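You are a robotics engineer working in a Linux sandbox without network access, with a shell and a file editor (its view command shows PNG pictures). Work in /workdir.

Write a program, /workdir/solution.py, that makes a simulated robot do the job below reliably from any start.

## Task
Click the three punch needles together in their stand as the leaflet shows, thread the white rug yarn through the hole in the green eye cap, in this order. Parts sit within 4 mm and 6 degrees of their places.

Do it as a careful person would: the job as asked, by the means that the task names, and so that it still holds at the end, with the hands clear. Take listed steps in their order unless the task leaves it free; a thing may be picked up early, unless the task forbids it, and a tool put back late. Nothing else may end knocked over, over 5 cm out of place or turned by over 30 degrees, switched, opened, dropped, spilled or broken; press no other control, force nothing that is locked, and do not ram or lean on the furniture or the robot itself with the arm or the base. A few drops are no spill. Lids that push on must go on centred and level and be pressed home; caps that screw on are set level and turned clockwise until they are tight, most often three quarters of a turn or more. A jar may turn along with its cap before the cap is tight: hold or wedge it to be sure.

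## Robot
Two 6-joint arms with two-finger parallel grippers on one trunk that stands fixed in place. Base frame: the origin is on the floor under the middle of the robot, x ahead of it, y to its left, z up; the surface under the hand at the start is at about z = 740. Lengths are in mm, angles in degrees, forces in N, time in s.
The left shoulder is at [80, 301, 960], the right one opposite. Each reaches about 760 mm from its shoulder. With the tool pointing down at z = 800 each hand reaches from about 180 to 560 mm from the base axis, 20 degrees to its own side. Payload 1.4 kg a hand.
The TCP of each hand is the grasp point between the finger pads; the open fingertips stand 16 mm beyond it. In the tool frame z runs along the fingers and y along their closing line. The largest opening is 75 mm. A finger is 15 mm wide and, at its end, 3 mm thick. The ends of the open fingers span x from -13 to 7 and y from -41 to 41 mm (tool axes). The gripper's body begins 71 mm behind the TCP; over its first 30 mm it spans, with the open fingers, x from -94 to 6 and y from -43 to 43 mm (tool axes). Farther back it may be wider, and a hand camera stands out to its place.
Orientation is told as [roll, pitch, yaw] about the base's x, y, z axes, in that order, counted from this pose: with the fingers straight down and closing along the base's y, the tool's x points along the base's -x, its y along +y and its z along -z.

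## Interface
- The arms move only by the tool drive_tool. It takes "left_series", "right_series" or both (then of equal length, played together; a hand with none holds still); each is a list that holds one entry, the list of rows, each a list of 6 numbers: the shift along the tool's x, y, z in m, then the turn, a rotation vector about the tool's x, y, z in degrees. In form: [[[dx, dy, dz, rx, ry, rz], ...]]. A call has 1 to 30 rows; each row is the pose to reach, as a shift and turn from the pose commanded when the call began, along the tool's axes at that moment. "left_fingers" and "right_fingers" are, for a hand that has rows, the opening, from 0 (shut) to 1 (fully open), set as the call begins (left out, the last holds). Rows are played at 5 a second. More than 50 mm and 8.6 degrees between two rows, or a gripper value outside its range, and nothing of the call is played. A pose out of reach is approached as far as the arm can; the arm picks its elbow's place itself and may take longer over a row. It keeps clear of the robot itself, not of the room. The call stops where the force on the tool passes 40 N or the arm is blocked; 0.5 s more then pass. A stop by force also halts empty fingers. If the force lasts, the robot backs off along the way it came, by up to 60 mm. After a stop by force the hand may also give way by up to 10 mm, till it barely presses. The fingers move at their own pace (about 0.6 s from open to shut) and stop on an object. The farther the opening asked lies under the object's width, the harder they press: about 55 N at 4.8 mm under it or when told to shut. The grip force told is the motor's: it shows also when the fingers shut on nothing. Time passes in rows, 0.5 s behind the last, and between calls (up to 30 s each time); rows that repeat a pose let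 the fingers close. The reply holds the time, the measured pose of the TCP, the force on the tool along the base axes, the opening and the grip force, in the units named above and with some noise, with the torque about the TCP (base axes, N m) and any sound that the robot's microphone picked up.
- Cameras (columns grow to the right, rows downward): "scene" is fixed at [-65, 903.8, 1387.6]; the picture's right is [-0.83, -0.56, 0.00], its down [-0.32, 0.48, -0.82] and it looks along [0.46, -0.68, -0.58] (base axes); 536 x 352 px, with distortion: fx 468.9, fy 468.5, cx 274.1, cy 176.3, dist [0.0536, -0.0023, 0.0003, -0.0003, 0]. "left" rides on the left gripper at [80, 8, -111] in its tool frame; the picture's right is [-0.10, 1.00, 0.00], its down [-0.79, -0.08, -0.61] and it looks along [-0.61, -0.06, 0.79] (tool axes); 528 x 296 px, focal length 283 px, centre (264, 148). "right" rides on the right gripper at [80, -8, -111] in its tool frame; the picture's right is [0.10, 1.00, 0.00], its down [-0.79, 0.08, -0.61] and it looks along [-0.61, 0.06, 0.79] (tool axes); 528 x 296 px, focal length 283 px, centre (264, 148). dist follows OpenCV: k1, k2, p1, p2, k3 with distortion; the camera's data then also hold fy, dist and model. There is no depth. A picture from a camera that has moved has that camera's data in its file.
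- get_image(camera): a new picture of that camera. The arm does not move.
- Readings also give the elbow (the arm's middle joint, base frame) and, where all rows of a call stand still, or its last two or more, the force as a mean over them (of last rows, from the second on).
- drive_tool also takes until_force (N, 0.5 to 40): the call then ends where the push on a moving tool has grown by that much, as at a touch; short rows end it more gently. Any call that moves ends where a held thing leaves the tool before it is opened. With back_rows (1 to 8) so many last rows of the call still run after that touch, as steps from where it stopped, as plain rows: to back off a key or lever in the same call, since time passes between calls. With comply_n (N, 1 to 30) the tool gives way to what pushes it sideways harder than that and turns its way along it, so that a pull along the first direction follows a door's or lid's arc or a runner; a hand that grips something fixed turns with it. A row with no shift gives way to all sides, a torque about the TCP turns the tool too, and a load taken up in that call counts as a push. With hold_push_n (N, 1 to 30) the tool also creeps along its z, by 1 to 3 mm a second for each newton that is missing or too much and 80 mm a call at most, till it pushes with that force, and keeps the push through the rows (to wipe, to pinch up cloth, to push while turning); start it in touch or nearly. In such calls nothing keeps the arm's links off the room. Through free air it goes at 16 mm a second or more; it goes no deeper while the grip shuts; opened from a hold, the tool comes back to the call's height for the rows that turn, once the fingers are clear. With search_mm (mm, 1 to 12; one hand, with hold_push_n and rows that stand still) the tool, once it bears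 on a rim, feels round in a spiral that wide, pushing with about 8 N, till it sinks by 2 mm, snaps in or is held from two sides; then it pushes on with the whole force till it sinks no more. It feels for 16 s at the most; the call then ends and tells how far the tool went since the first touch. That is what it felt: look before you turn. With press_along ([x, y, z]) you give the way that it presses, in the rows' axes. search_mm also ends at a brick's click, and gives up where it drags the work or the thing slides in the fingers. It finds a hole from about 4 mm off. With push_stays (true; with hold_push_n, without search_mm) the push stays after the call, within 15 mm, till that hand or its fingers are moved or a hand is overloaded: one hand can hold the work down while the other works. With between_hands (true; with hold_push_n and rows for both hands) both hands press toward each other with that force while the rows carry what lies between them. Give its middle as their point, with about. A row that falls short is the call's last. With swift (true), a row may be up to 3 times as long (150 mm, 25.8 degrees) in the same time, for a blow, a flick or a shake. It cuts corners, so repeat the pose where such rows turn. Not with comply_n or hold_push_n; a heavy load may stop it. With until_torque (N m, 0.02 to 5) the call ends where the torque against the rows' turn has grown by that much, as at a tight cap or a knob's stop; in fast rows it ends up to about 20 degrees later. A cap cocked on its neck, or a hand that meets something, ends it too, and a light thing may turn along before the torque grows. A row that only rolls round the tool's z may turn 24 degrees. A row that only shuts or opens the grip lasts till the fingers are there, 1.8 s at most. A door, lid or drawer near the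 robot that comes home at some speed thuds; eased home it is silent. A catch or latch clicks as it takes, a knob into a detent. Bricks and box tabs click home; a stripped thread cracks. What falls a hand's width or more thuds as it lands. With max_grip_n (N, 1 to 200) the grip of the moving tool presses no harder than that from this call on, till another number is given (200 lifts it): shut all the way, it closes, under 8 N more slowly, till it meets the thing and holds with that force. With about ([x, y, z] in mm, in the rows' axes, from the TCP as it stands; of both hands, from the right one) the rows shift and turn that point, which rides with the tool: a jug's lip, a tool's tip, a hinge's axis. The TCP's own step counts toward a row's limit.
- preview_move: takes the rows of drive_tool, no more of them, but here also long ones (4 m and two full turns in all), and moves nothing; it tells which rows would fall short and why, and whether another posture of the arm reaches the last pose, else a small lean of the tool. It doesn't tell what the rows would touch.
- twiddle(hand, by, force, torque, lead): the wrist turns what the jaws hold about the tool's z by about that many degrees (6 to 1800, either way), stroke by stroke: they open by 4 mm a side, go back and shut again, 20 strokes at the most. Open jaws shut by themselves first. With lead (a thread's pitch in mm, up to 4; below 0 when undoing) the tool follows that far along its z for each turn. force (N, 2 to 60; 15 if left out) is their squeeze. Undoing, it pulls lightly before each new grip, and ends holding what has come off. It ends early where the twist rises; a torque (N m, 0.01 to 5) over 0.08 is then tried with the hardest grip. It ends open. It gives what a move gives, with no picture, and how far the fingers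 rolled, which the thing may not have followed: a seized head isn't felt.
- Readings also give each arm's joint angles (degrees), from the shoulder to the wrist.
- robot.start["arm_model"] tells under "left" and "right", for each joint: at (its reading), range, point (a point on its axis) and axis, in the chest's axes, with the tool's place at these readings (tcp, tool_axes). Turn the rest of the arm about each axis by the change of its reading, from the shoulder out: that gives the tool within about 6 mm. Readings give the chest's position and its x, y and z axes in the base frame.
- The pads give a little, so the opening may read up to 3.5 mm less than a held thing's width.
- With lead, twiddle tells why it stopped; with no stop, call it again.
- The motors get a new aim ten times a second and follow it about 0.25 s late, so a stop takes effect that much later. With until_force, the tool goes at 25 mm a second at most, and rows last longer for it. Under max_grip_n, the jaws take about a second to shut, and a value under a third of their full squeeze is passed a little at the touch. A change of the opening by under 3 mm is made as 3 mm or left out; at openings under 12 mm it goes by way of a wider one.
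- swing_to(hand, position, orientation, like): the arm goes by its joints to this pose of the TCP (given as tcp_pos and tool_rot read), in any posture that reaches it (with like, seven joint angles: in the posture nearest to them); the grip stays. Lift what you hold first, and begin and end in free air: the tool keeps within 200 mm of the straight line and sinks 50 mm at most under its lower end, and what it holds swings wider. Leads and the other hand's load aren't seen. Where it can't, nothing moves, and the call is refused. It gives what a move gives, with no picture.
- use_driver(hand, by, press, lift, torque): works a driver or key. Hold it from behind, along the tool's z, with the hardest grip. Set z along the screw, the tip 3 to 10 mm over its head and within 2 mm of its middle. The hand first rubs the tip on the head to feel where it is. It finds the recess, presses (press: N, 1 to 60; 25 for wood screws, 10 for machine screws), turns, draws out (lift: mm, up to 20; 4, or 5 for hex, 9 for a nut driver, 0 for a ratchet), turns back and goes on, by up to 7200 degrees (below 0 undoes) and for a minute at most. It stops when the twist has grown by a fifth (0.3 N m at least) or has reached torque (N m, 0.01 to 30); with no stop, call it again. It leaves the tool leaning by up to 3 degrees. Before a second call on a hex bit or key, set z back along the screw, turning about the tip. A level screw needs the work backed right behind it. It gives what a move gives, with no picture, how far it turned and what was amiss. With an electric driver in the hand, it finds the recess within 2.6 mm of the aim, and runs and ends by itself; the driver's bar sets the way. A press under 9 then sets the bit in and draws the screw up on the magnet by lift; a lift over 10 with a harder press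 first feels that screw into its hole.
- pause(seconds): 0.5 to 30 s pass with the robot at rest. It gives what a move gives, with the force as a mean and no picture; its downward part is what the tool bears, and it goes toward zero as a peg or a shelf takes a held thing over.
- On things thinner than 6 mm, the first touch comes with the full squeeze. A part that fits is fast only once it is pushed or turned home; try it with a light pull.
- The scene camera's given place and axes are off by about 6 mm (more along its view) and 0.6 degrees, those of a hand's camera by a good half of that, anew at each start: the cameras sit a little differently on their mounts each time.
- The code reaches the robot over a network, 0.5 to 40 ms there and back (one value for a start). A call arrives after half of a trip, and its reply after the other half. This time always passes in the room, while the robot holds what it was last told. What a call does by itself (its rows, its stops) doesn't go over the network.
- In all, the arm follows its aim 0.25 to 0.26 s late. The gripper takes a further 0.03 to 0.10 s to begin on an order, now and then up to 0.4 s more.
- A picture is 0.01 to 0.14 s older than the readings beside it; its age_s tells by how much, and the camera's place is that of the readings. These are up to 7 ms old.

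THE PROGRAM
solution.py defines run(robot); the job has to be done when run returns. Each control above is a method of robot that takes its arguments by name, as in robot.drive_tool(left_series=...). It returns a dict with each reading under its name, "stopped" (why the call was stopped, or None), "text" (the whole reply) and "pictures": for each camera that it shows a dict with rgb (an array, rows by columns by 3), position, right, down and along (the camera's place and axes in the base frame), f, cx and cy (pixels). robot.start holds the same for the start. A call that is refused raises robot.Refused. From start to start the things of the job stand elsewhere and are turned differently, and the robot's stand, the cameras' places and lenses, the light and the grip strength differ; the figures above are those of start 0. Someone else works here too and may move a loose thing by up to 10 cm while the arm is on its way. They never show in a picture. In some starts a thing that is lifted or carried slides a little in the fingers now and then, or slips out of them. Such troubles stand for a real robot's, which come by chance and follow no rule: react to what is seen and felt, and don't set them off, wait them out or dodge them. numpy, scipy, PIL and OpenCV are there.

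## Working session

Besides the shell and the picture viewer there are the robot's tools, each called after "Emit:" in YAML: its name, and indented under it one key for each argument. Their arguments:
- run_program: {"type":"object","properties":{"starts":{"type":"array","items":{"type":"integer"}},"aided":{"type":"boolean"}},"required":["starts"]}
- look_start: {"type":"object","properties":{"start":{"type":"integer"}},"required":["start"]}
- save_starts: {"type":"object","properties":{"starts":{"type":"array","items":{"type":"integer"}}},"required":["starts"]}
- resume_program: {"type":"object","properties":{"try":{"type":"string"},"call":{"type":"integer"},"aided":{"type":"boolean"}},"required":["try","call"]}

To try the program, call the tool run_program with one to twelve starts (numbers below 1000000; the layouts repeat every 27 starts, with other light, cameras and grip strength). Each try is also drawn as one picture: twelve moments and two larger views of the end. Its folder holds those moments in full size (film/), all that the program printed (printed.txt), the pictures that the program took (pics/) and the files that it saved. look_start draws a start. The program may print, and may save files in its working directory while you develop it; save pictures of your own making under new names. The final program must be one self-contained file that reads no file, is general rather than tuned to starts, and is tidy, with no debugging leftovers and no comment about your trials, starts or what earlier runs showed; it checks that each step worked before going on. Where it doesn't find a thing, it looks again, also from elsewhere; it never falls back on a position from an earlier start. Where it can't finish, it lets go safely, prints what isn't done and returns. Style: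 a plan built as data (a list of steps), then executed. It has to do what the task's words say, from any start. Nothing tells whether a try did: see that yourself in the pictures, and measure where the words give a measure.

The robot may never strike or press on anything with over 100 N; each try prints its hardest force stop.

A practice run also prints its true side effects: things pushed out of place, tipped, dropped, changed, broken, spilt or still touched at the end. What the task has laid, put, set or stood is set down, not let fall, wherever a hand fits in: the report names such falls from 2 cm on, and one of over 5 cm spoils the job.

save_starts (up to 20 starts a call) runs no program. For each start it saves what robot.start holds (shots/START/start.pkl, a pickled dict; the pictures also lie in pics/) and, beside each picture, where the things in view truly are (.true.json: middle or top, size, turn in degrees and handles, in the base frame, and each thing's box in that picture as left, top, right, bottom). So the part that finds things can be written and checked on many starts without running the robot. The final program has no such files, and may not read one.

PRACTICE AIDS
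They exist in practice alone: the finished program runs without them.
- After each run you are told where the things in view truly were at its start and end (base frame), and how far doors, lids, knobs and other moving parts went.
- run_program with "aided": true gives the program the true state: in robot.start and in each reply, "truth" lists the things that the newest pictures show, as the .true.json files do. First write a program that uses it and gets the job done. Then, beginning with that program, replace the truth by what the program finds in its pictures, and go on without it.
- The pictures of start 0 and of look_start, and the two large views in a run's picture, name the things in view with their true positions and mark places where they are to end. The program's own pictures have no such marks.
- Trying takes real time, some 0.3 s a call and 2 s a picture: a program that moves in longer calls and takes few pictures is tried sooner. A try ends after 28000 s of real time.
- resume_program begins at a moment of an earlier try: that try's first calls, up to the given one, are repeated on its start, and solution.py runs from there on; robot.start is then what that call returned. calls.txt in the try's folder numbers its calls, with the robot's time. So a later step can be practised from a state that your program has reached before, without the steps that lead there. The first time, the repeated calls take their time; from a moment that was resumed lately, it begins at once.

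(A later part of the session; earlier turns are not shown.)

View /workdir/v/m.png

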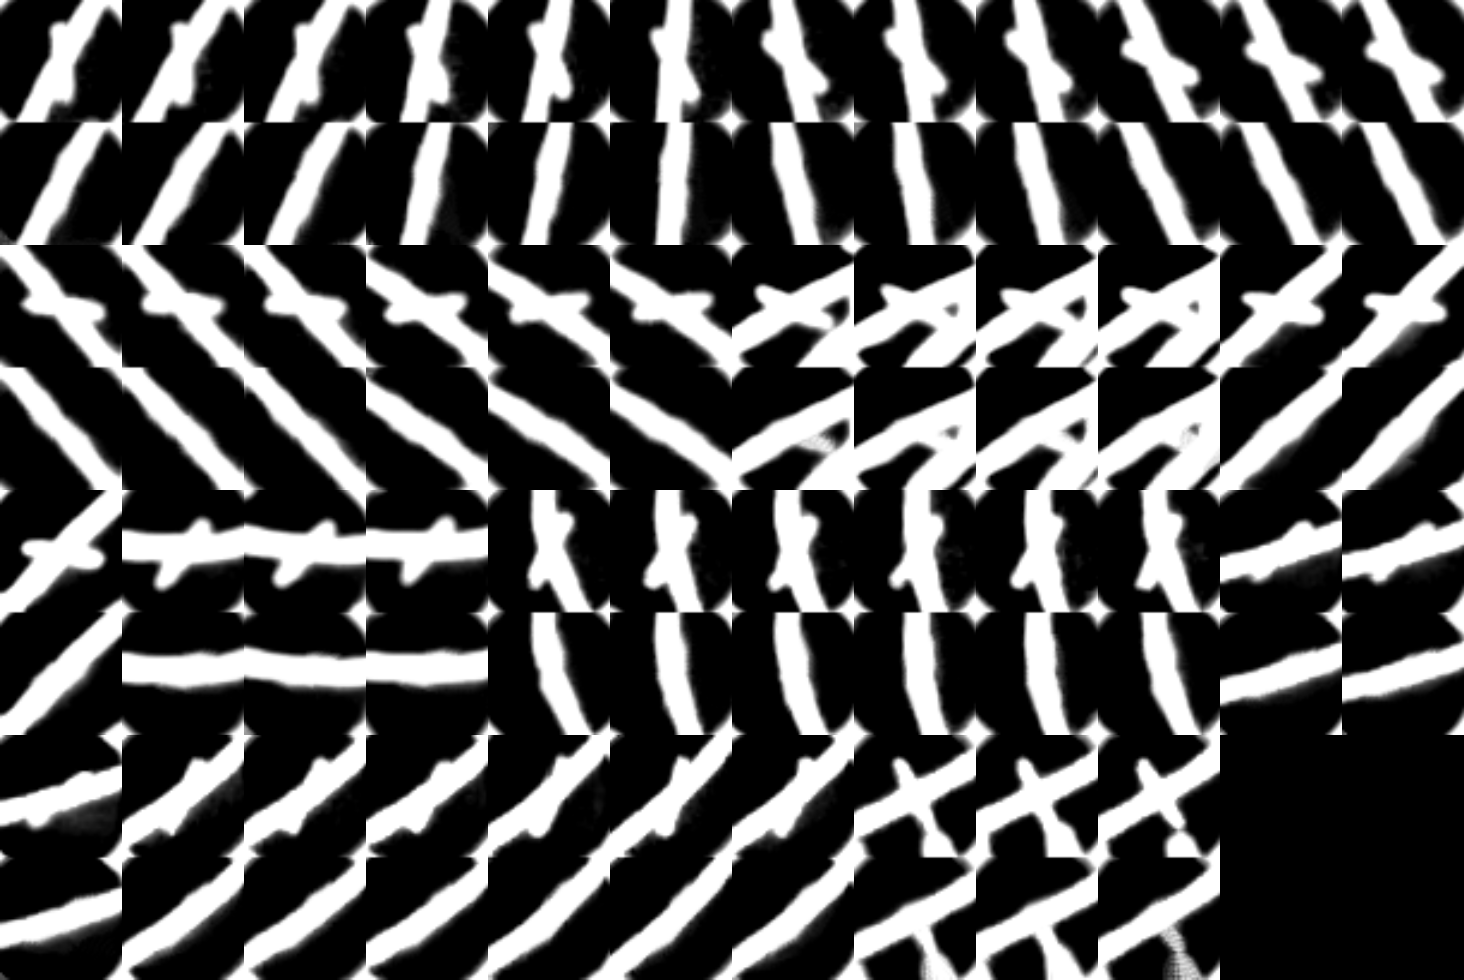

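```bash
cd /workdir && wc -l src/* && cat src/pd_plan.py && cat src/pc_thread.py
```

```text
    14 src/p0_head.py
   215 src/p1_geom.py
   123 src/p2_room.py
   320 src/p3_sight.py
    85 src/p4_things.py
   132 src/p5_belief.py
   192 src/p6_arm.py
   279 src/p7_cell.py
   155 src/p8_a_furniture.py
   344 src/p8_survey.py
   220 src/p9_grasps.py
   271 src/pa_steps.py
   210 src/pb_yarn.py
   346 src/pc_thread.py
   133 src/pd_plan.py
  3039 total
# ---------------------------------------------------------------- the plan

TRIES = 6


@dataclass
class Step:
    words: str
    action: callable
    subject: str = None  # when this is undone, so is the step
    arguments: tuple = ()
    stage: str = ""  # within a stage, the steps on one subject need not wait for those on another
    needed: bool = True
    done: bool = False
    failures: int = 0


def finish(cell):
    for hand in HANDS:
        cell.park(hand)


def make_plan(cell):
    """The leaflet's steps, each for the three needles, the hardest to get at first; then the yarn."""
    def remoteness(colour):
        return carry(cell.place("stand"), [*HOLES[colour], 0])[0] + 40 * (colour == "blue")

    plan, colours = [Step("find the stand", find_stand, "stand")], sorted(COLOURS, key=remoteness, reverse=True)
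    for kind in KINDS:
        if kind == "handle":
            loose = [(f"{colours[k]} handle", colours[:k]) for k in (1, 2)] + [(f"{colour} cap", colours) for colour in colours]
            plan += [Step(f"lay the {name} handy", make_handy, None, (name, before), needed=False) for name, before in loose]
        for name in (f"{colour} {kind}" for colour in colours):
            plan.append(Step(f"put the {name} in its place", set_in_place, name, (name,), kind))
            if kind != "point":
                plan.append(Step(f"click the {name} home", click, name, (name,), kind))
            if kind == "cap":
                plan.append(Step(f"turn the eye of the {name} across the stand", square_eye, name, (name,), kind))
    return plan + [Step("take the end of the yarn", take_yarn, "yarn"),
                   Step("push the yarn into the green eye", feed_yarn, "yarn"),
                   Step("draw the yarn through the green eye", draw_yarn, "yarn"),
                   Step("check the threaded eye", check_eye, "yarn"),
                   Step("take the hands away", finish)]


def put_aside(cell, name):
    """Lay a held part down wherever it can be taken again."""
    hand = cell.parent(name)
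    check_hold(cell, name)
    places, scores = relay_places(cell, name, seat_table(cell, name))
    for height in (0, 5, 12):
        score, place = plan_laying(cell, hand, name, cell.belief.relative(name), 0, shifted(places, height * UP), scores)
        if score > 0:
            return lay_down(cell, name, place)
    raise Trouble(f"there is no place to lay the {name}")


def back_off(cell, hand, empty):
    """Lift a hand out from among the things; an empty one close to the other arm goes the way that parts them most."""
    arm, other = cell.arms[hand], cell.arm_shapes(OTHER[hand])
    ways = np.array([HOVER * UP, HOVER / 3 * UP])
    if empty and clearance(*cell.arm_balls(hand, arm.q, cell.hand_balls(hand)), other).min() < 40:
        ways = unit(cell.rng.normal(size=(150, 3)) + 0.5 * UP) * HOVER
        q = arm.joints_for(shifted(arm.tool, np.array([0.15, 0.5, 1])[:, None, None] * ways))
        ways = ways[np.argsort(-np.nan_to_num(cell.room(hand, q, cell.obstacles(hand), reach=60).sum(0), nan=-999))]
    elif pos(arm.tool)[2] > STAND_TOP + 150:
        return
    for way in ways[joint_room(arm.joints_for(shifted(arm.tool, ways))) > 0][:1]:
        arm.slide(shifted(arm.tool, way), pace=8)


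def clear_hand(cell, hand):
    """Leave a hand empty and out of the way, with what it held laid down."""
    arm = cell.arms[hand]
    if np.abs(arm.q - PARK).max() < 3:
        return
    if cell.yarn_hand == hand and cell.far_end is not None:
        return leave_yarn(cell, hand)
    empty = not cell.held_by(hand) and cell.yarn_hand != hand
    if empty and arm.opening == 0 and arm.gap > 2:
        arm.set_fingers(arm.gap + 16)
    back_off(cell, hand, empty)
    for name in cell.held_by(hand):
        put_aside(cell, name)
    if cell.yarn_hand == hand:
        lay_yarn(cell)
    cell.park(hand)


def recover(cell):
    """Clear both hands, trying again where that goes wrong itself."""
    for hand in sorted(HANDS, key=lambda hand: bool(cell.held_by(hand)) or cell.yarn_hand == hand) * 3:
        try:
            clear_hand(cell, hand)
        except (Trouble, cell.robot.Refused) as trouble:
            print(f"While clearing the {hand} hand: {trouble}")


def next_step(plan):
    """The first step that is not done; one that has failed twice lets the others of its stage go first."""
    waiting = [step for step in plan if not step.done and (step.needed or step.failures < 2)]
    ready = [step for k, step in enumerate(waiting) if k == 0 or step.stage and step.stage == waiting[0].stage
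             and all(earlier.subject != step.subject for earlier in waiting[:k])]
    return min(ready, key=lambda step: step.failures // 2, default=None)


def execute(cell, plan):
    """Do the steps, until all are done or one keeps failing; tells whether all are."""
    while step := next_step(plan):
        if step.failures >= TRIES:
            return False
        try:
            step.action(cell, *step.arguments)
            step.done = True
        except (Trouble, cell.robot.Refused) as trouble:
            print(f"Could not {step.words}: {trouble}")
            step.failures += 1
            undone = {getattr(trouble, "undone", None), "yarn" if cell.far_end is None else None} - {None}
            recover(cell)
            for other in plan:
                other.done &= other.subject not in undone
    return True


def run(robot):
    cell = Cell(robot)
    plan = [Step("look the table over", survey)]
    if execute(cell, plan):
        plan += make_plan(cell)
        execute(cell, plan)
    for step in plan:
        if step.needed and not step.done:
            print(f"Not done: {step.words}")
# ---------------------------------------------------------------- taking the yarn off the table

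YARN_OUT, YARN_OPENING = 38.0, 14.0  # how much of its end stands out before the fingers, and their opening round it
SQUARE, ASKEW = np.array([10, 13, 12]), np.array([40, 32, 18])  # limits to the angles of a pinch: for threading, for moving the yarn


def frame_toward(way):
    """The attitude of a tool that points down with its x along a direction."""
    return frame_along(way)[..., [2, 0, 1]] * [1, -1, -1]


def offering(attitudes, point, spot):
    """Tool poses that bring a point of the tool to a spot."""
    return pose(attitudes, spot - spin(attitudes, point))


def pinching(spots, ways, angles=np.zeros(3)):
    """Tool poses with the fingertips on the table at spots and with x along directions, but for some angles."""
    attitudes = frame_toward(ways) @ about(2, angles[..., 0]) @ about(1, angles[..., 1]) @ about(0, angles[..., 2])
    rise, bank = attitudes[..., 2, :1], attitudes[..., 2, 1:2]
    toward_low_corner = np.clip(20 * rise, -5, 5)
    lift = 0.5 + 7 * np.abs(rise) - toward_low_corner * rise + (YARN_OPENING / 2 + 3) * np.abs(bank)
    return offering(attitudes, FINGER_TIP.mean(0) - toward_low_corner * [1, 0, 0], spots * [1, 1, 0] + (TABLE + lift) * UP)


def yarn_root(pitch):
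    """In the tool frame, where pinched yarn leaves the fingers, with x along it and z up from the table."""
    return inverse(pinching(np.zeros(3), heading(0), np.array([0, pitch, 0]))) @ at(8, 0, YARN_LEVEL)


STRAIGHT_END = carry(yarn_root(0), np.arange(0, YARN_OUT, YARN_STEP)[:, None] * [1, 0, 0])


@dataclass
class Pinch:
    """A way to pinch the yarn off the table."""
    hand: str
    out: float  # how far from its end
    side: int  # the end then stands out on this side of the tool's x
    angles: np.ndarray  # the tool's turn from the yarn's direction, its pitch and its roll
    score: float


def pinch_at(line, out, side, angles):
    front, back = point_along(line, [out, out + 14])
    return pinching((front + back) / 2, side * (front - back), angles)


def pinch_ease(cell, hand, tools):
    return np.minimum(ease(cell, hand, from_above(shifted(tools, 3.5 * UP)), YARN_OPENING, cell.shapes()) / 0.6, 1)


def plan_pinch(cell, hand, out, side, limits):
    """The best way for a hand to pinch the yarn at a place, as squarely as its reach allows."""
    angles = cell.rng.uniform(-1, 1, (300, 3)) * limits * np.minimum(np.linspace(0, 2, 300), 1)[:, None]
    scores = pinch_ease(cell, hand, pinch_at(cell.yarn, out, side, angles)) / (1 + norm(angles / [40, 16, 16]) ** 2)
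    return Pinch(hand, out, side, angles[scores.argmax()], scores.max())


def held_end(cell, pictures, flat=False):
    """The yarn from the fingers to its tip, in the tool frame; flat says that it lies as it did on the table."""
    tool = cell.arms[cell.yarn_hand].tool
    root = tool @ yarn_root(cell.pinch.angles[1])
    seen = agreement(cell, pictures, carry(root, [15, 0, 0]))

    def value(points):
        return seen(points) - flat * ((points - pos(root)) @ rot(root)[:, 2] / 5) ** 2

    starts, off = patch(pos(root), rot(root)[:, 0], 3)
    return carry(inverse(tool), trace_yarn(value, starts, 0.15 * off**2, rot(root)[:, 0], 45, 1.8 * YARN_OUT))


def pinch_yarn(cell, pinch):
    """Pinch the yarn off the table; tells whether it has come along."""
    hand, arm, tips = pinch.hand, cell.arms[pinch.hand], FINGER_TIP.mean(0)

    def target(height):
        return shifted(pinch_at(cell.yarn, pinch.out, pinch.side, pinch.angles), height * UP)

    cell.park(OTHER[hand])
    arm.set_fingers(YARN_OPENING)
    cell.go(hand, arm.joints_for(target(35)))
    cell.yarn = realign(cell.look(hand), cell.yarn, pinch.out)
    arm.slide(target(7))
    arm.settle(target(6), tips, 1.2)
    arm.hold_still(3)
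    free = arm.force[2]
    for height in (3, 1, -0.5, -2, -3.5, -5, -6.5, -8, -10):
        arm.creep(target(height), tips, rows=3)
        arm.hold_still(3)
        if height < 0 and arm.force[2] > max(4.5, free + 2):
            break
    arm.set_fingers(0)
    arm.hold_still(2)
    cell.yarn_hand, cell.pinch = hand, pinch
    arm.slide(target(HOVER))
    first = cell.look(hand)
    arm.slide(max((arm.tool @ at(0, side, -10) for side in (-15, 15)),
                  key=lambda tool: np.nan_to_num(cell.room(hand, arm.joints_for(tool), cell.obstacles(hand)), nan=-99)))
    second = cell.look(hand)
    first.place = second.place  # only what has come along with the hand shows alike in both
    cell.held = held_end(cell, [first, second], True)
    if length_of(cell.held) < 7:
        arm.slide(target(8))
        arm.bumps.append(arm.tool)
        cell.yarn_hand = None
        let_go(cell, hand, YARN_OPENING)
    return cell.yarn_hand is not None


def lay_yarn(cell):
    """Lay the held yarn down where its end can be taken for the eye."""
    hand, skein = cell.yarn_hand, pos(cell.furniture["skein"][0].place)
    arm, spots = cell.arms[hand], free_spots(cell, 4000, 55)
    ways = heading(bearing(spots - skein) + cell.rng.uniform(-75, 75, len(spots)))
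    places = pinching(spots, cell.pinch.side * ways, cell.pinch.angles * [0, 1, 0])
    feeds = {other: plan_feed(cell, other, STRAIGHT_END)[0] for other in HANDS}
    scores = np.max([both(pinch_ease(cell, other, pinching(spots, ways)), feeds[other]) for other in HANDS], 0) + 0.02
    for drawn in (0, -50):
        scores = np.minimum(scores, pinch_ease(cell, hand, shifted(places, drawn * ways)))
    scores /= 1 + (norm(spots - skein) / 450) ** 6 + norm(spots - pos(arm.tool)) / 1000
    if not scores.any():
        raise Trouble("there is no place to lay the yarn")
    place, way = places[scores.argmax()], ways[scores.argmax()]
    cell.go(hand, arm.joints_for(shifted(place, HOVER * UP - 50 * way)), 20.0)
    arm.slide(shifted(place, 8 * UP - 50 * way), shifted(place, 4 * UP))
    cell.yarn_hand, cell.yarn = None, spots[scores.argmax()] * [1, 1, 0] + YARN_LEVEL * UP + np.arange(YARN_OUT + 7, -40, -4)[:, None] * way
    let_go(cell, hand, YARN_OPENING)


def fit_to_feed(held):
    return 0.6 * YARN_OUT < length_of(held) < 1.6 * YARN_OUT and norm(held[-1] - held[0]) > 0.75 * length_of(held)


def take_yarn(cell):
    """Take the yarn near its end with a hand that can bring it to the eye, if need be by way of a better place."""
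    if cell.yarn_hand or cell.threaded is not None:
        return
    feeds = {hand: plan_feed(cell, hand, STRAIGHT_END)[0] for hand in HANDS}
    for relays_left in (3, 2, 1, 0):
        find_yarn(cell)
        pinch = max((plan_pinch(cell, hand, YARN_OUT, 1, SQUARE) for hand in HANDS), key=lambda way: both(way.score, feeds[way.hand]))
        direct = both(pinch.score, feeds[pinch.hand]) > (min(EASY_ENOUGH, 0.6 * max(feeds.values())) if relays_left else 0)
        if not direct:
            outs = [YARN_OUT] + [out for out in (70, 110, 160, 220) if out + 20 < length_of(cell.yarn)]
            pinch = max((plan_pinch(cell, *way, ASKEW) for way in itertools.product(HANDS, outs, (1, -1))),
                        key=lambda way: min(way.score, 0.6) / (way.out + 30))
        if pinch.score <= 0:
            break
        if pinch_yarn(cell, pinch):
            if direct and fit_to_feed(cell.held):
                return
            lay_yarn(cell)
    raise Trouble("the end of the yarn cannot be taken")


# ---------------------------------------------------------------- threading the eye

YARN_PAD = np.array([-2.0, 0, 10])  # where the fingers take an end that stands free
STAND_OFF = 20.0  # the held end is looked at so far before the eye
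ENOUGH_THROUGH, WANTED_THROUGH = 42.0, 64.0


def eye_of(cell):
    """The middle of the eye, with x along its hole."""
    return cell.place(EYED) @ at(z=EYE_CENTRE)


def eye_shapes(cell):
    return [cell.shape(EYED), Box(eye_of(cell), np.array([2.0, 2 * EYE_RADIUS + 2, 2 * EYE_RADIUS + 2]))]


def scatter_about(rng, frames, limits, count):
    """Random attitudes, turned from frames about their z, y and x in turn by at most the limits."""
    z, y, x = (rng.uniform(-1, 1, (count, 3)) * limits).T
    return frames @ about(2, z) @ about(1, y) @ about(0, x)


def slant_of(attitudes, held, way):
    """How far the tip of a held end and the whole of it point off a direction."""
    tip, whole = (angle_between(spin(attitudes, held[-1] - held[k]), way) for k in (-5, 0))
    return np.hypot(0.8 * tip, 0.6 * whole)


def plan_feed(cell, hand, held):
    """The score, direction and attitude of the best way to push an end, held as given, into the eye.

    Yarn that comes from the side of its skein turns the needle least.
    """
    eye, offers = eye_of(cell), [(0, None, None)]
    from_skein = unit((pos(eye) - pos(cell.furniture["skein"][0].place)) * [1, 1, 0])
    for way in (rot(eye)[:, 0], -rot(eye)[:, 0]):
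        attitudes = scatter_about(cell.rng, frame_toward(way), (45, 40, 125), 6000)
        attitudes = attitudes[slant_of(attitudes, held, way) < 35]
        inside = offering(attitudes, held[2], pos(eye))
        stations = np.array([offering(attitudes, held[-1], pos(eye) - STAND_OFF * way), inside, inside @ at(-4, 0, -30)])
        scores = ease(cell, hand, stations, 3.0, cell.shapes([EYED]), eye_shapes(cell)) * (0.65 + 0.35 * way @ from_skein)
        scores *= np.minimum(1 - attitudes[:, 2, 2] / 1.3, 1) / (1 + (slant_of(attitudes, held, way) / 20) ** 2)
        offers += [(scores[k], way, attitudes[k]) for k in np.argsort(-scores)[:1]]
    return max(offers, key=lambda offer: offer[0])


def feed_yarn(cell):
    """Push the held end into the eye as far as the fingers can go, and leave it there."""
    if cell.threaded is not None:
        return
    hand = cell.yarn_hand
    arm, watcher, way, attitude = cell.arms[hand], OTHER[hand], None, None

    def target(point, before):
        return offering(attitude, point, pos(eye_of(cell)) - before * way)

    def measure(spots):
        inside = target(cell.held[2], 0)
        keep_off, pictures = arm_shapes(hand, arm.joints_for(inside), inside, 0), [cell.look(hand)]
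        for count in (2, 1):
            pictures = watch(cell, carry(arm.tool, spots), way, (watcher,), pictures, count, keep_off)
            if abs(length_of(seen := held_end(cell, pictures)) - length_of(cell.held)) < 7:
                break
        return seen

    for _ in range(5):
        if way is None or slant_of(attitude, cell.held, way) > 35:
            _, way, attitude = plan_feed(cell, hand, cell.held)
            if way is None:
                break
            cell.park(watcher)
            cell.go(hand, arm.joints_for(shifted(target(cell.held[-1], STAND_OFF), 15 * UP)), 20.0)
        cell.look(hand)
        arm.slide(target(cell.held[-1], STAND_OFF))
        held = cell.held = measure(cell.held[[2, len(cell.held) // 2, -1]])
        if not fit_to_feed(held):
            break
        if slant_of(attitude, held, way) > 35:
            continue
        arm.settle(target(held[-1], 4), held[-1], 0.9, LAX)
        for point in (*held[-2:3:-3], held[2]):
            arm.creep(target(point, 0), point, LAX, 5)
        ahead = carry(inverse(pose(frame_toward(way), pos(eye_of(cell)))), carry(arm.tool, measure(held[[4, len(held) // 2, -1]])))
        if ahead[-1, 0] > 0.4 * length_of(held) and norm(ahead - [3, 0, 0]).min() < 5:
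            cell.threaded = way
            return leave_yarn(cell)
        arm.slide(target(held[-1], STAND_OFF), pace=5)
        way = None if read_eye(cell, EYED, (watcher,)) else way
    cell.park(watcher)
    lay_yarn(cell)
    raise Trouble("the yarn does not go into the eye")


def leave_yarn(cell):
    """Let go of the yarn at the eye and back away from it."""
    hand, arm = cell.yarn_hand, cell.arms[cell.yarn_hand]
    arm.set_fingers(8)
    cell.yarn_hand = None
    arm.slide(arm.tool @ at(-3, 0, -27), pace=5)
    back_off(cell, hand)
    cell.park(hand)


def through_eye(cell, pictures):
    """The runs of yarn from the eye to its tip and toward its skein; None unless it passes through the hole."""
    eye = pos(eye_of(cell)) - 1.5 * UP
    value = agreement(cell, pictures, eye)
    starts = 1.5 * np.array([cell for cell in itertools.product(range(-2, 3), repeat=3) if np.dot(cell, cell) < 6])
    first = trace_yarn(value, eye + starts, 0.03 * norm(starts) ** 2, cell.threaded, 90, 70)
    if len(first) < 5:
        return None
    runs = [first, trace_yarn(value, first[:1], np.zeros(1), first[0] - first[3], 30, 70)]
    if len(runs[1]) < 5 or norm(runs[0][4] - runs[1][4]) < 13 or norm((runs[0][4] + runs[1][4]) / 2 - eye) > 5:
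        return None
    return sorted(runs, key=lambda run: -unit(run[4] - run[0]) @ cell.threaded - 0.8 * (length_of(run) < 50))


def hanging_end(cell):
    """The end of the yarn behind the eye, once no hand holds it; the arms keep off both runs from then on."""
    way, pictures = cell.threaded, []
    for count, across in ((3, way), (2, np.cross(UP, way)), (3, way)):
        spots = pos(eye_of(cell)) + np.array([[-10], [10], [25]]) * way
        pictures = watch(cell, spots, across, HANDS, pictures, count)
        if runs := through_eye(cell, pictures[-3:]) or len(pictures) > 3 and through_eye(cell, pictures):
            for name, run in zip(("yarn end", "yarn"), runs):
                cell.furniture[name] = [Rod(start, end, 2) for start, end in zip(run[3::4], [*run[7::4], run[-1]])]
            return runs[0]
    if not any(EYED in picture.found for picture in pictures):
        check_place(cell, EYED)
    cell.threaded = None
    cell.furniture.update({"yarn end": [], "yarn": []})
    raise Trouble("the yarn is not in the eye")


def plan_take(cell, hand, far):
    """The score and the tool pose of the best way to pinch an end that has come through the eye."""
    count, rng = 4000, cell.rng
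    spots = rng.integers(3, min(len(far) - 1, 18), count)
    along = unit(far[spots + 1] - far[spots - 2])
    attitudes = scatter_about(rng, scatter_about(rng, frame_toward(along), (0, 0, 100), count), (30, 65, 0), count)
    tools = offering(attitudes @ about(2, rng.choice([0, 180], count)), YARN_PAD, far[spots])
    stations = np.array([tools @ at(z=-30), tools, shifted(tools, 15 * cell.threaded)])
    scores = ease(cell, hand, stations, YARN_OPENING, cell.shapes([EYED, "yarn end"]), eye_shapes(cell))
    scores *= np.minimum(1, (len(far) - 1 - spots) * YARN_STEP / 7) * (1 - np.abs(np.sum(attitudes[..., 1] * along, -1)))
    return scores.max(), tools[scores.argmax()]


def plan_pull(cell, hand, wanted):
    """The end pose of the best way for a pinching hand to draw the yarn on by a length, along the hole if it can."""
    count, rng, tool, eye = 2500, cell.rng, cell.arms[hand].tool, pos(eye_of(cell))
    aside, slope, share = rng.uniform(-70, 70, count), rng.uniform(-0.8, 0.2, count), rng.uniform(0.2, 1, count)
    pad, bend = carry(tool, YARN_PAD), rng.normal(size=(count, 3)) * 20
    ends = eye + (norm(pad - eye) + share * wanted)[:, None] * unit(heading(bearing(cell.threaded) + aside) + slope[:, None] * UP)
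    stations = [offering(turn(f * bend) @ rot(tool), YARN_PAD, pad + f * (ends - pad)) for f in (0.3, 0.6, 1)]
    scores = ease(cell, hand, np.array([*stations, stations[-1] @ at(z=-25)]), 6.0, cell.shapes([EYED, "yarn", "yarn end"]), eye_shapes(cell))
    scores *= share**2 / (1 + (aside / 40) ** 2 + (slope + 0.3) ** 2 + (norm(bend) / 100) ** 2)
    if not scores.any():
        raise Trouble("there is no room to draw the yarn on")
    return stations[-1][scores.argmax()]


def draw_yarn(cell):
    """Take the end behind the eye and draw it on until it hangs there by itself."""
    for _ in range(4):
        far = hanging_end(cell)
        if length_of(far) > ENOUGH_THROUGH:
            return
        (score, tool), hand = max(((plan_take(cell, hand, far), hand) for hand in HANDS), key=lambda offer: offer[0][0])
        if score <= 0:
            square_eye(cell, EYED)
            continue
        arm, grasp = cell.arms[hand], inverse(eye_of(cell)) @ tool
        cell.park(OTHER[hand])
        arm.set_fingers(YARN_OPENING)
        cell.go(hand, arm.joints_for(tool @ at(z=-30)))
        for short in (10, 0):
            cell.look(hand)
            arm.slide(eye_of(cell) @ grasp @ at(z=-short), pace=5)
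        arm.settle(eye_of(cell) @ grasp, YARN_PAD, 1.2, LAX)
        arm.set_fingers(0)
        cell.yarn_hand = hand
        arm.slide(plan_pull(cell, hand, WANTED_THROUGH - length_of(far)), pace=4)
        leave_yarn(cell)
    raise Trouble("the yarn cannot be drawn far enough through the eye")


def check_yarn(cell):
    """See that the yarn still hangs in the eye."""
    if length_of(hanging_end(cell)) < 0.75 * ENOUGH_THROUGH:
        raise Trouble("the yarn has slid back")
```

```bash
cd /workdir && cat dev/full.py && cat dev/t_roll4.py && cat dev/t_roll2.py | head -80
```

```text
def show_line(cell,pics,line,tag):
    ims=[]
    for p in pics:
        u=np.round(np.clip(p.project(line[len(line)//2]),0,p.size)).astype(int);h=45;s=3
        im=cv2.copyMakeBorder(p.rgb.clip(0,255).astype(np.uint8)[...,::-1],300,300,300,300,0)
        im=cv2.resize(im[u[1]+300-h:u[1]+300+h,u[0]+300-h:u[0]+300+h],None,fx=s,fy=s,interpolation=cv2.INTER_CUBIC)
        ring=np.vstack([carry(cell.place(n),EYE_CENTRE*UP+EYE_RADIUS*heading(np.arange(0,360,45.))[:,[2,0,1]]) for n in cell.known() if n.endswith('cap')])
        for P,c in ((line[::2],(0,0,255)),(ring,(0,255,255))):
            for v in p.project(P): cv2.circle(im,tuple(int(x) for x in np.round(np.clip((v-u+h+.5)*s-.5,-999,999))),1,c,-1)
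        ims.append(im)
    cv2.imwrite(f'y{SHOT[0]:03d}_{tag}.png',np.vstack(ims+[0*ims[0]]*(3-len(ims))))
CELL=[None]
def instrument():
    trace_all(['survey','locate','confirm_part','note_parts','read_eye','close_on','pick','lay_down','seat','check_place','make_handy','set_in_place','click','plan_press','square_eye','eye_error','find_yarn','pinch_yarn','lay_yarn','take_yarn','beyond_eye','feed_yarn','draw_yarn','leave_yarn','take_over','recover','put_aside','find_stand','check_eye'])
    g=globals()
    def after(name,fn):
        old=g[name]
        def new(*a,**k):
            r=old(*a,**k);fn(r,*a);return r
        g[name]=new
    ind=lambda *a:log('  '*DEPTH[0],*a)
    after('trace_end',lambda r,pics,root,*a:(show_line(CELL[0],pics,r,'trace'),ind('trace',len(r),f'{length_of(r):.0f}mm',carry(inverse(root),r[[0,len(r)//2,-1]]).round(1).tolist())))
    after('plan_feed',lambda r,cell,hand,held:ind('feed',hand,round(r[0],2),None if r[1] is None else ('out' if r[1]@eye_of(cell)[:3,0]>0 else 'in',round(angle_between(r[2][:,2],-UP)))))
    after('eye_error',lambda r,cell,n:ind('eye error',round(r,1)))
    after('best_direct',lambda r,*a:ind('direct',r.hand,r.pitch,r.roll,round(r.score,2)))
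    after('find_yarn',lambda r,cell:ind('yarn end',cell.yarn[0].round(),'dir',round(bearing(cell.yarn[0]-point_along(cell.yarn,40))),'len',round(length_of(cell.yarn))))
    after('beyond_eye',lambda r,*a:ind('beyond',None if r is None else round(length_of(r))))
    cal=g['calibrate']
    def calibrate(cell,pics):
        keep=[dict(p.__dict__,rgb=p.rgb.astype(np.uint8),maps={}) for p in pics];pickle.dump(keep,open('survey.pkl','wb'));del keep
        cal(cell,pics);log('known',len(cell.known()),'missing',set(THINGS)-set(cell.known()),'furniture',list(cell.furniture),np.round(cell.fits,2),'yarn',None if cell.yarn is None else (cell.yarn[0].round(),round(length_of(cell.yarn))))
    g['calibrate']=calibrate
    def stepped(fn):
        def call(cell,*a):
            checkpoint(cell,f'{cell.robot.n:04d}',[(s.words,s.done,s.failures) for s in PLANNED[0]]);return fn(cell,*a)
        return call
    for n in ('make_handy','set_in_place','click','square_eye','take_yarn','feed_yarn','draw_yarn','check_eye'): g[n]=stepped(g[n])
    ex=g['execute']
    def execute(cell,plan): PLANNED[0]=plan;CELL[0]=cell;return ex(cell,plan)
    g['execute']=execute
PLANNED=[[]];real_run=run
def print(*a):
    if not a[0].startswith('Not done'): log('PRINT',*a)
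def run(robot):
    import builtins
    robot=Recorder(robot);instrument();t=time.process_time()
    try:
        if RESUME:
            cell,done=restore(robot,RESUME);plan=[Step("look the table over",survey,done=True)]+make_plan(cell)
            for s in plan: s.done=any(w==s.words and d for w,d,_ in done)
            FIX(cell);execute(cell,plan)
        else: real_run(robot)
    except Exception: log(traceback.format_exc());builtins.print(traceback.format_exc()[-200:])
    left=[s.words for s in PLANNED[0] if not s.done]
    msg=f'END calls {robot.n} t {robot.last["time"]:.0f} cpu {time.process_time()-t:.0f} fails {sum(s.failures for s in PLANNED[0])} left {len(left)} {left[:1]}';log(msg);builtins.print(msg)
RESUME=None
def FIX(cell): pass
from t_roll2 import *
def make(half=8,a=1.5,b=1.6,dbg=None,kink=2,off=.6,lo=-50,level=.5,sm=2,sh=1.):
  def roll(picture, place, colour):
    middle = picture.project(carry(place, EYE_CENTRE * UP)); scale = picture.f[0] / norm(picture.local(pos(place)) ) * 0.4
    grid = np.stack(np.meshgrid(*[np.arange(-45.0, 46)] * 2), -1)
    rgb = lookup(picture.rgb, middle + scale * grid)
    share = tint(rgb, colour) / (rgb.max(-1) + 25)
    bare = np.clip(a - b * share / np.percentile(share[norm(grid) < 22], 70), 0, 1).astype(np.float32)
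    rays = heading(np.arange(0, 360, 10))[:, :2] * np.linspace(0, half/.4, 9)[:, None, None]
    runs = lookup(bare, grid[20:-20, 20:-20] + 45 + rays[:, :, None, None]).min(0)
    other = np.max([np.minimum(runs, np.roll(runs, 18 + k, 0)).max(0) for k in range(kink+1)], 0)
    inner=bare[20:-20,20:-20]
    gain = ((1-other)*level*-1+(inner-other)).astype(np.float32)
    rolls = np.arange(-90.0, 90, 1.0)
    ring = EYE_CENTRE * UP + EYE_RADIUS * heading(np.arange(lo, 181-lo, 10.))[:, [2, 0, 1]]
    ring=np.vstack([ring+[x,0,0] for x in (-off,0,off)])
    shifts = np.array(list(itertools.product(np.linspace(-2*sh, 2*sh, 5), repeat=2)))
    scores = lookup(gain, (picture.project(carry(rolled(place, rolls), ring)) - middle) / scale + 25 + shifts[:, None, None]).mean(-1)
    if dbg is not None: dbg.append(cv2.resize((np.vstack([inner,other]).clip(0,1)*255).astype(np.uint8),None,fx=2.4,fy=2.4))
    return rolls[ndimage.gaussian_filter1d(scores.max(0), sm, mode="wrap").argmax()]
  return roll
if __name__=='__main__':
  dbg=[];test(make(dbg=dbg));plot.grid([np.dstack([x]*3) for x,o in zip(dbg,D) if o[3]],12,'/workdir/v/m.png')
  for kw in [dict(kink=1),dict(kink=1,level=.3),dict(kink=0,level=.3),dict(kink=1,level=.3,half=7,a=1.8,b=2.2),dict(kink=1,level=.15,sh=.7)]:
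    print(kw);test(make(**kw))
from ck import *
import N
D=pickle.load(open('/workdir/v/rolls.pkl','rb'))
def test(fn,show=False):
    e=np.array([wrap(fn(p,P,PARTS[n].colour)-t,180) for d,k,n,y,p,P,t in D]);Y=np.array([o[3] for o in D])
    print('plain n',(~Y).sum(),'rms',np.sqrt(np.mean(np.minimum(e[~Y]**2,100))).round(2),'>4',(abs(e[~Y])>4).sum(),'yarn',e[Y].round(0).astype(int).tolist())
    if show:
        ims=[]
        for (d,k,n,y,p,P,t),x in zip(D,e):
            if y or abs(x)>4:
                c=carry(P,13*UP);h=int(np.clip(15*p.f[0]/norm(p.local(c)),10,58));im=cv2.resize(crop(p,c,h,4),(200,200),interpolation=cv2.INTER_AREA);cv2.putText(im,f'{d[1:3]}_{d[9:]} {k} {x:.0f}',(3,16),0,.55,(0,255,255),2);ims.append(im)
        plot.grid(ims[:54],9,'/workdir/v/m.png')
if __name__=='__main__': test(eye_roll,True)
```

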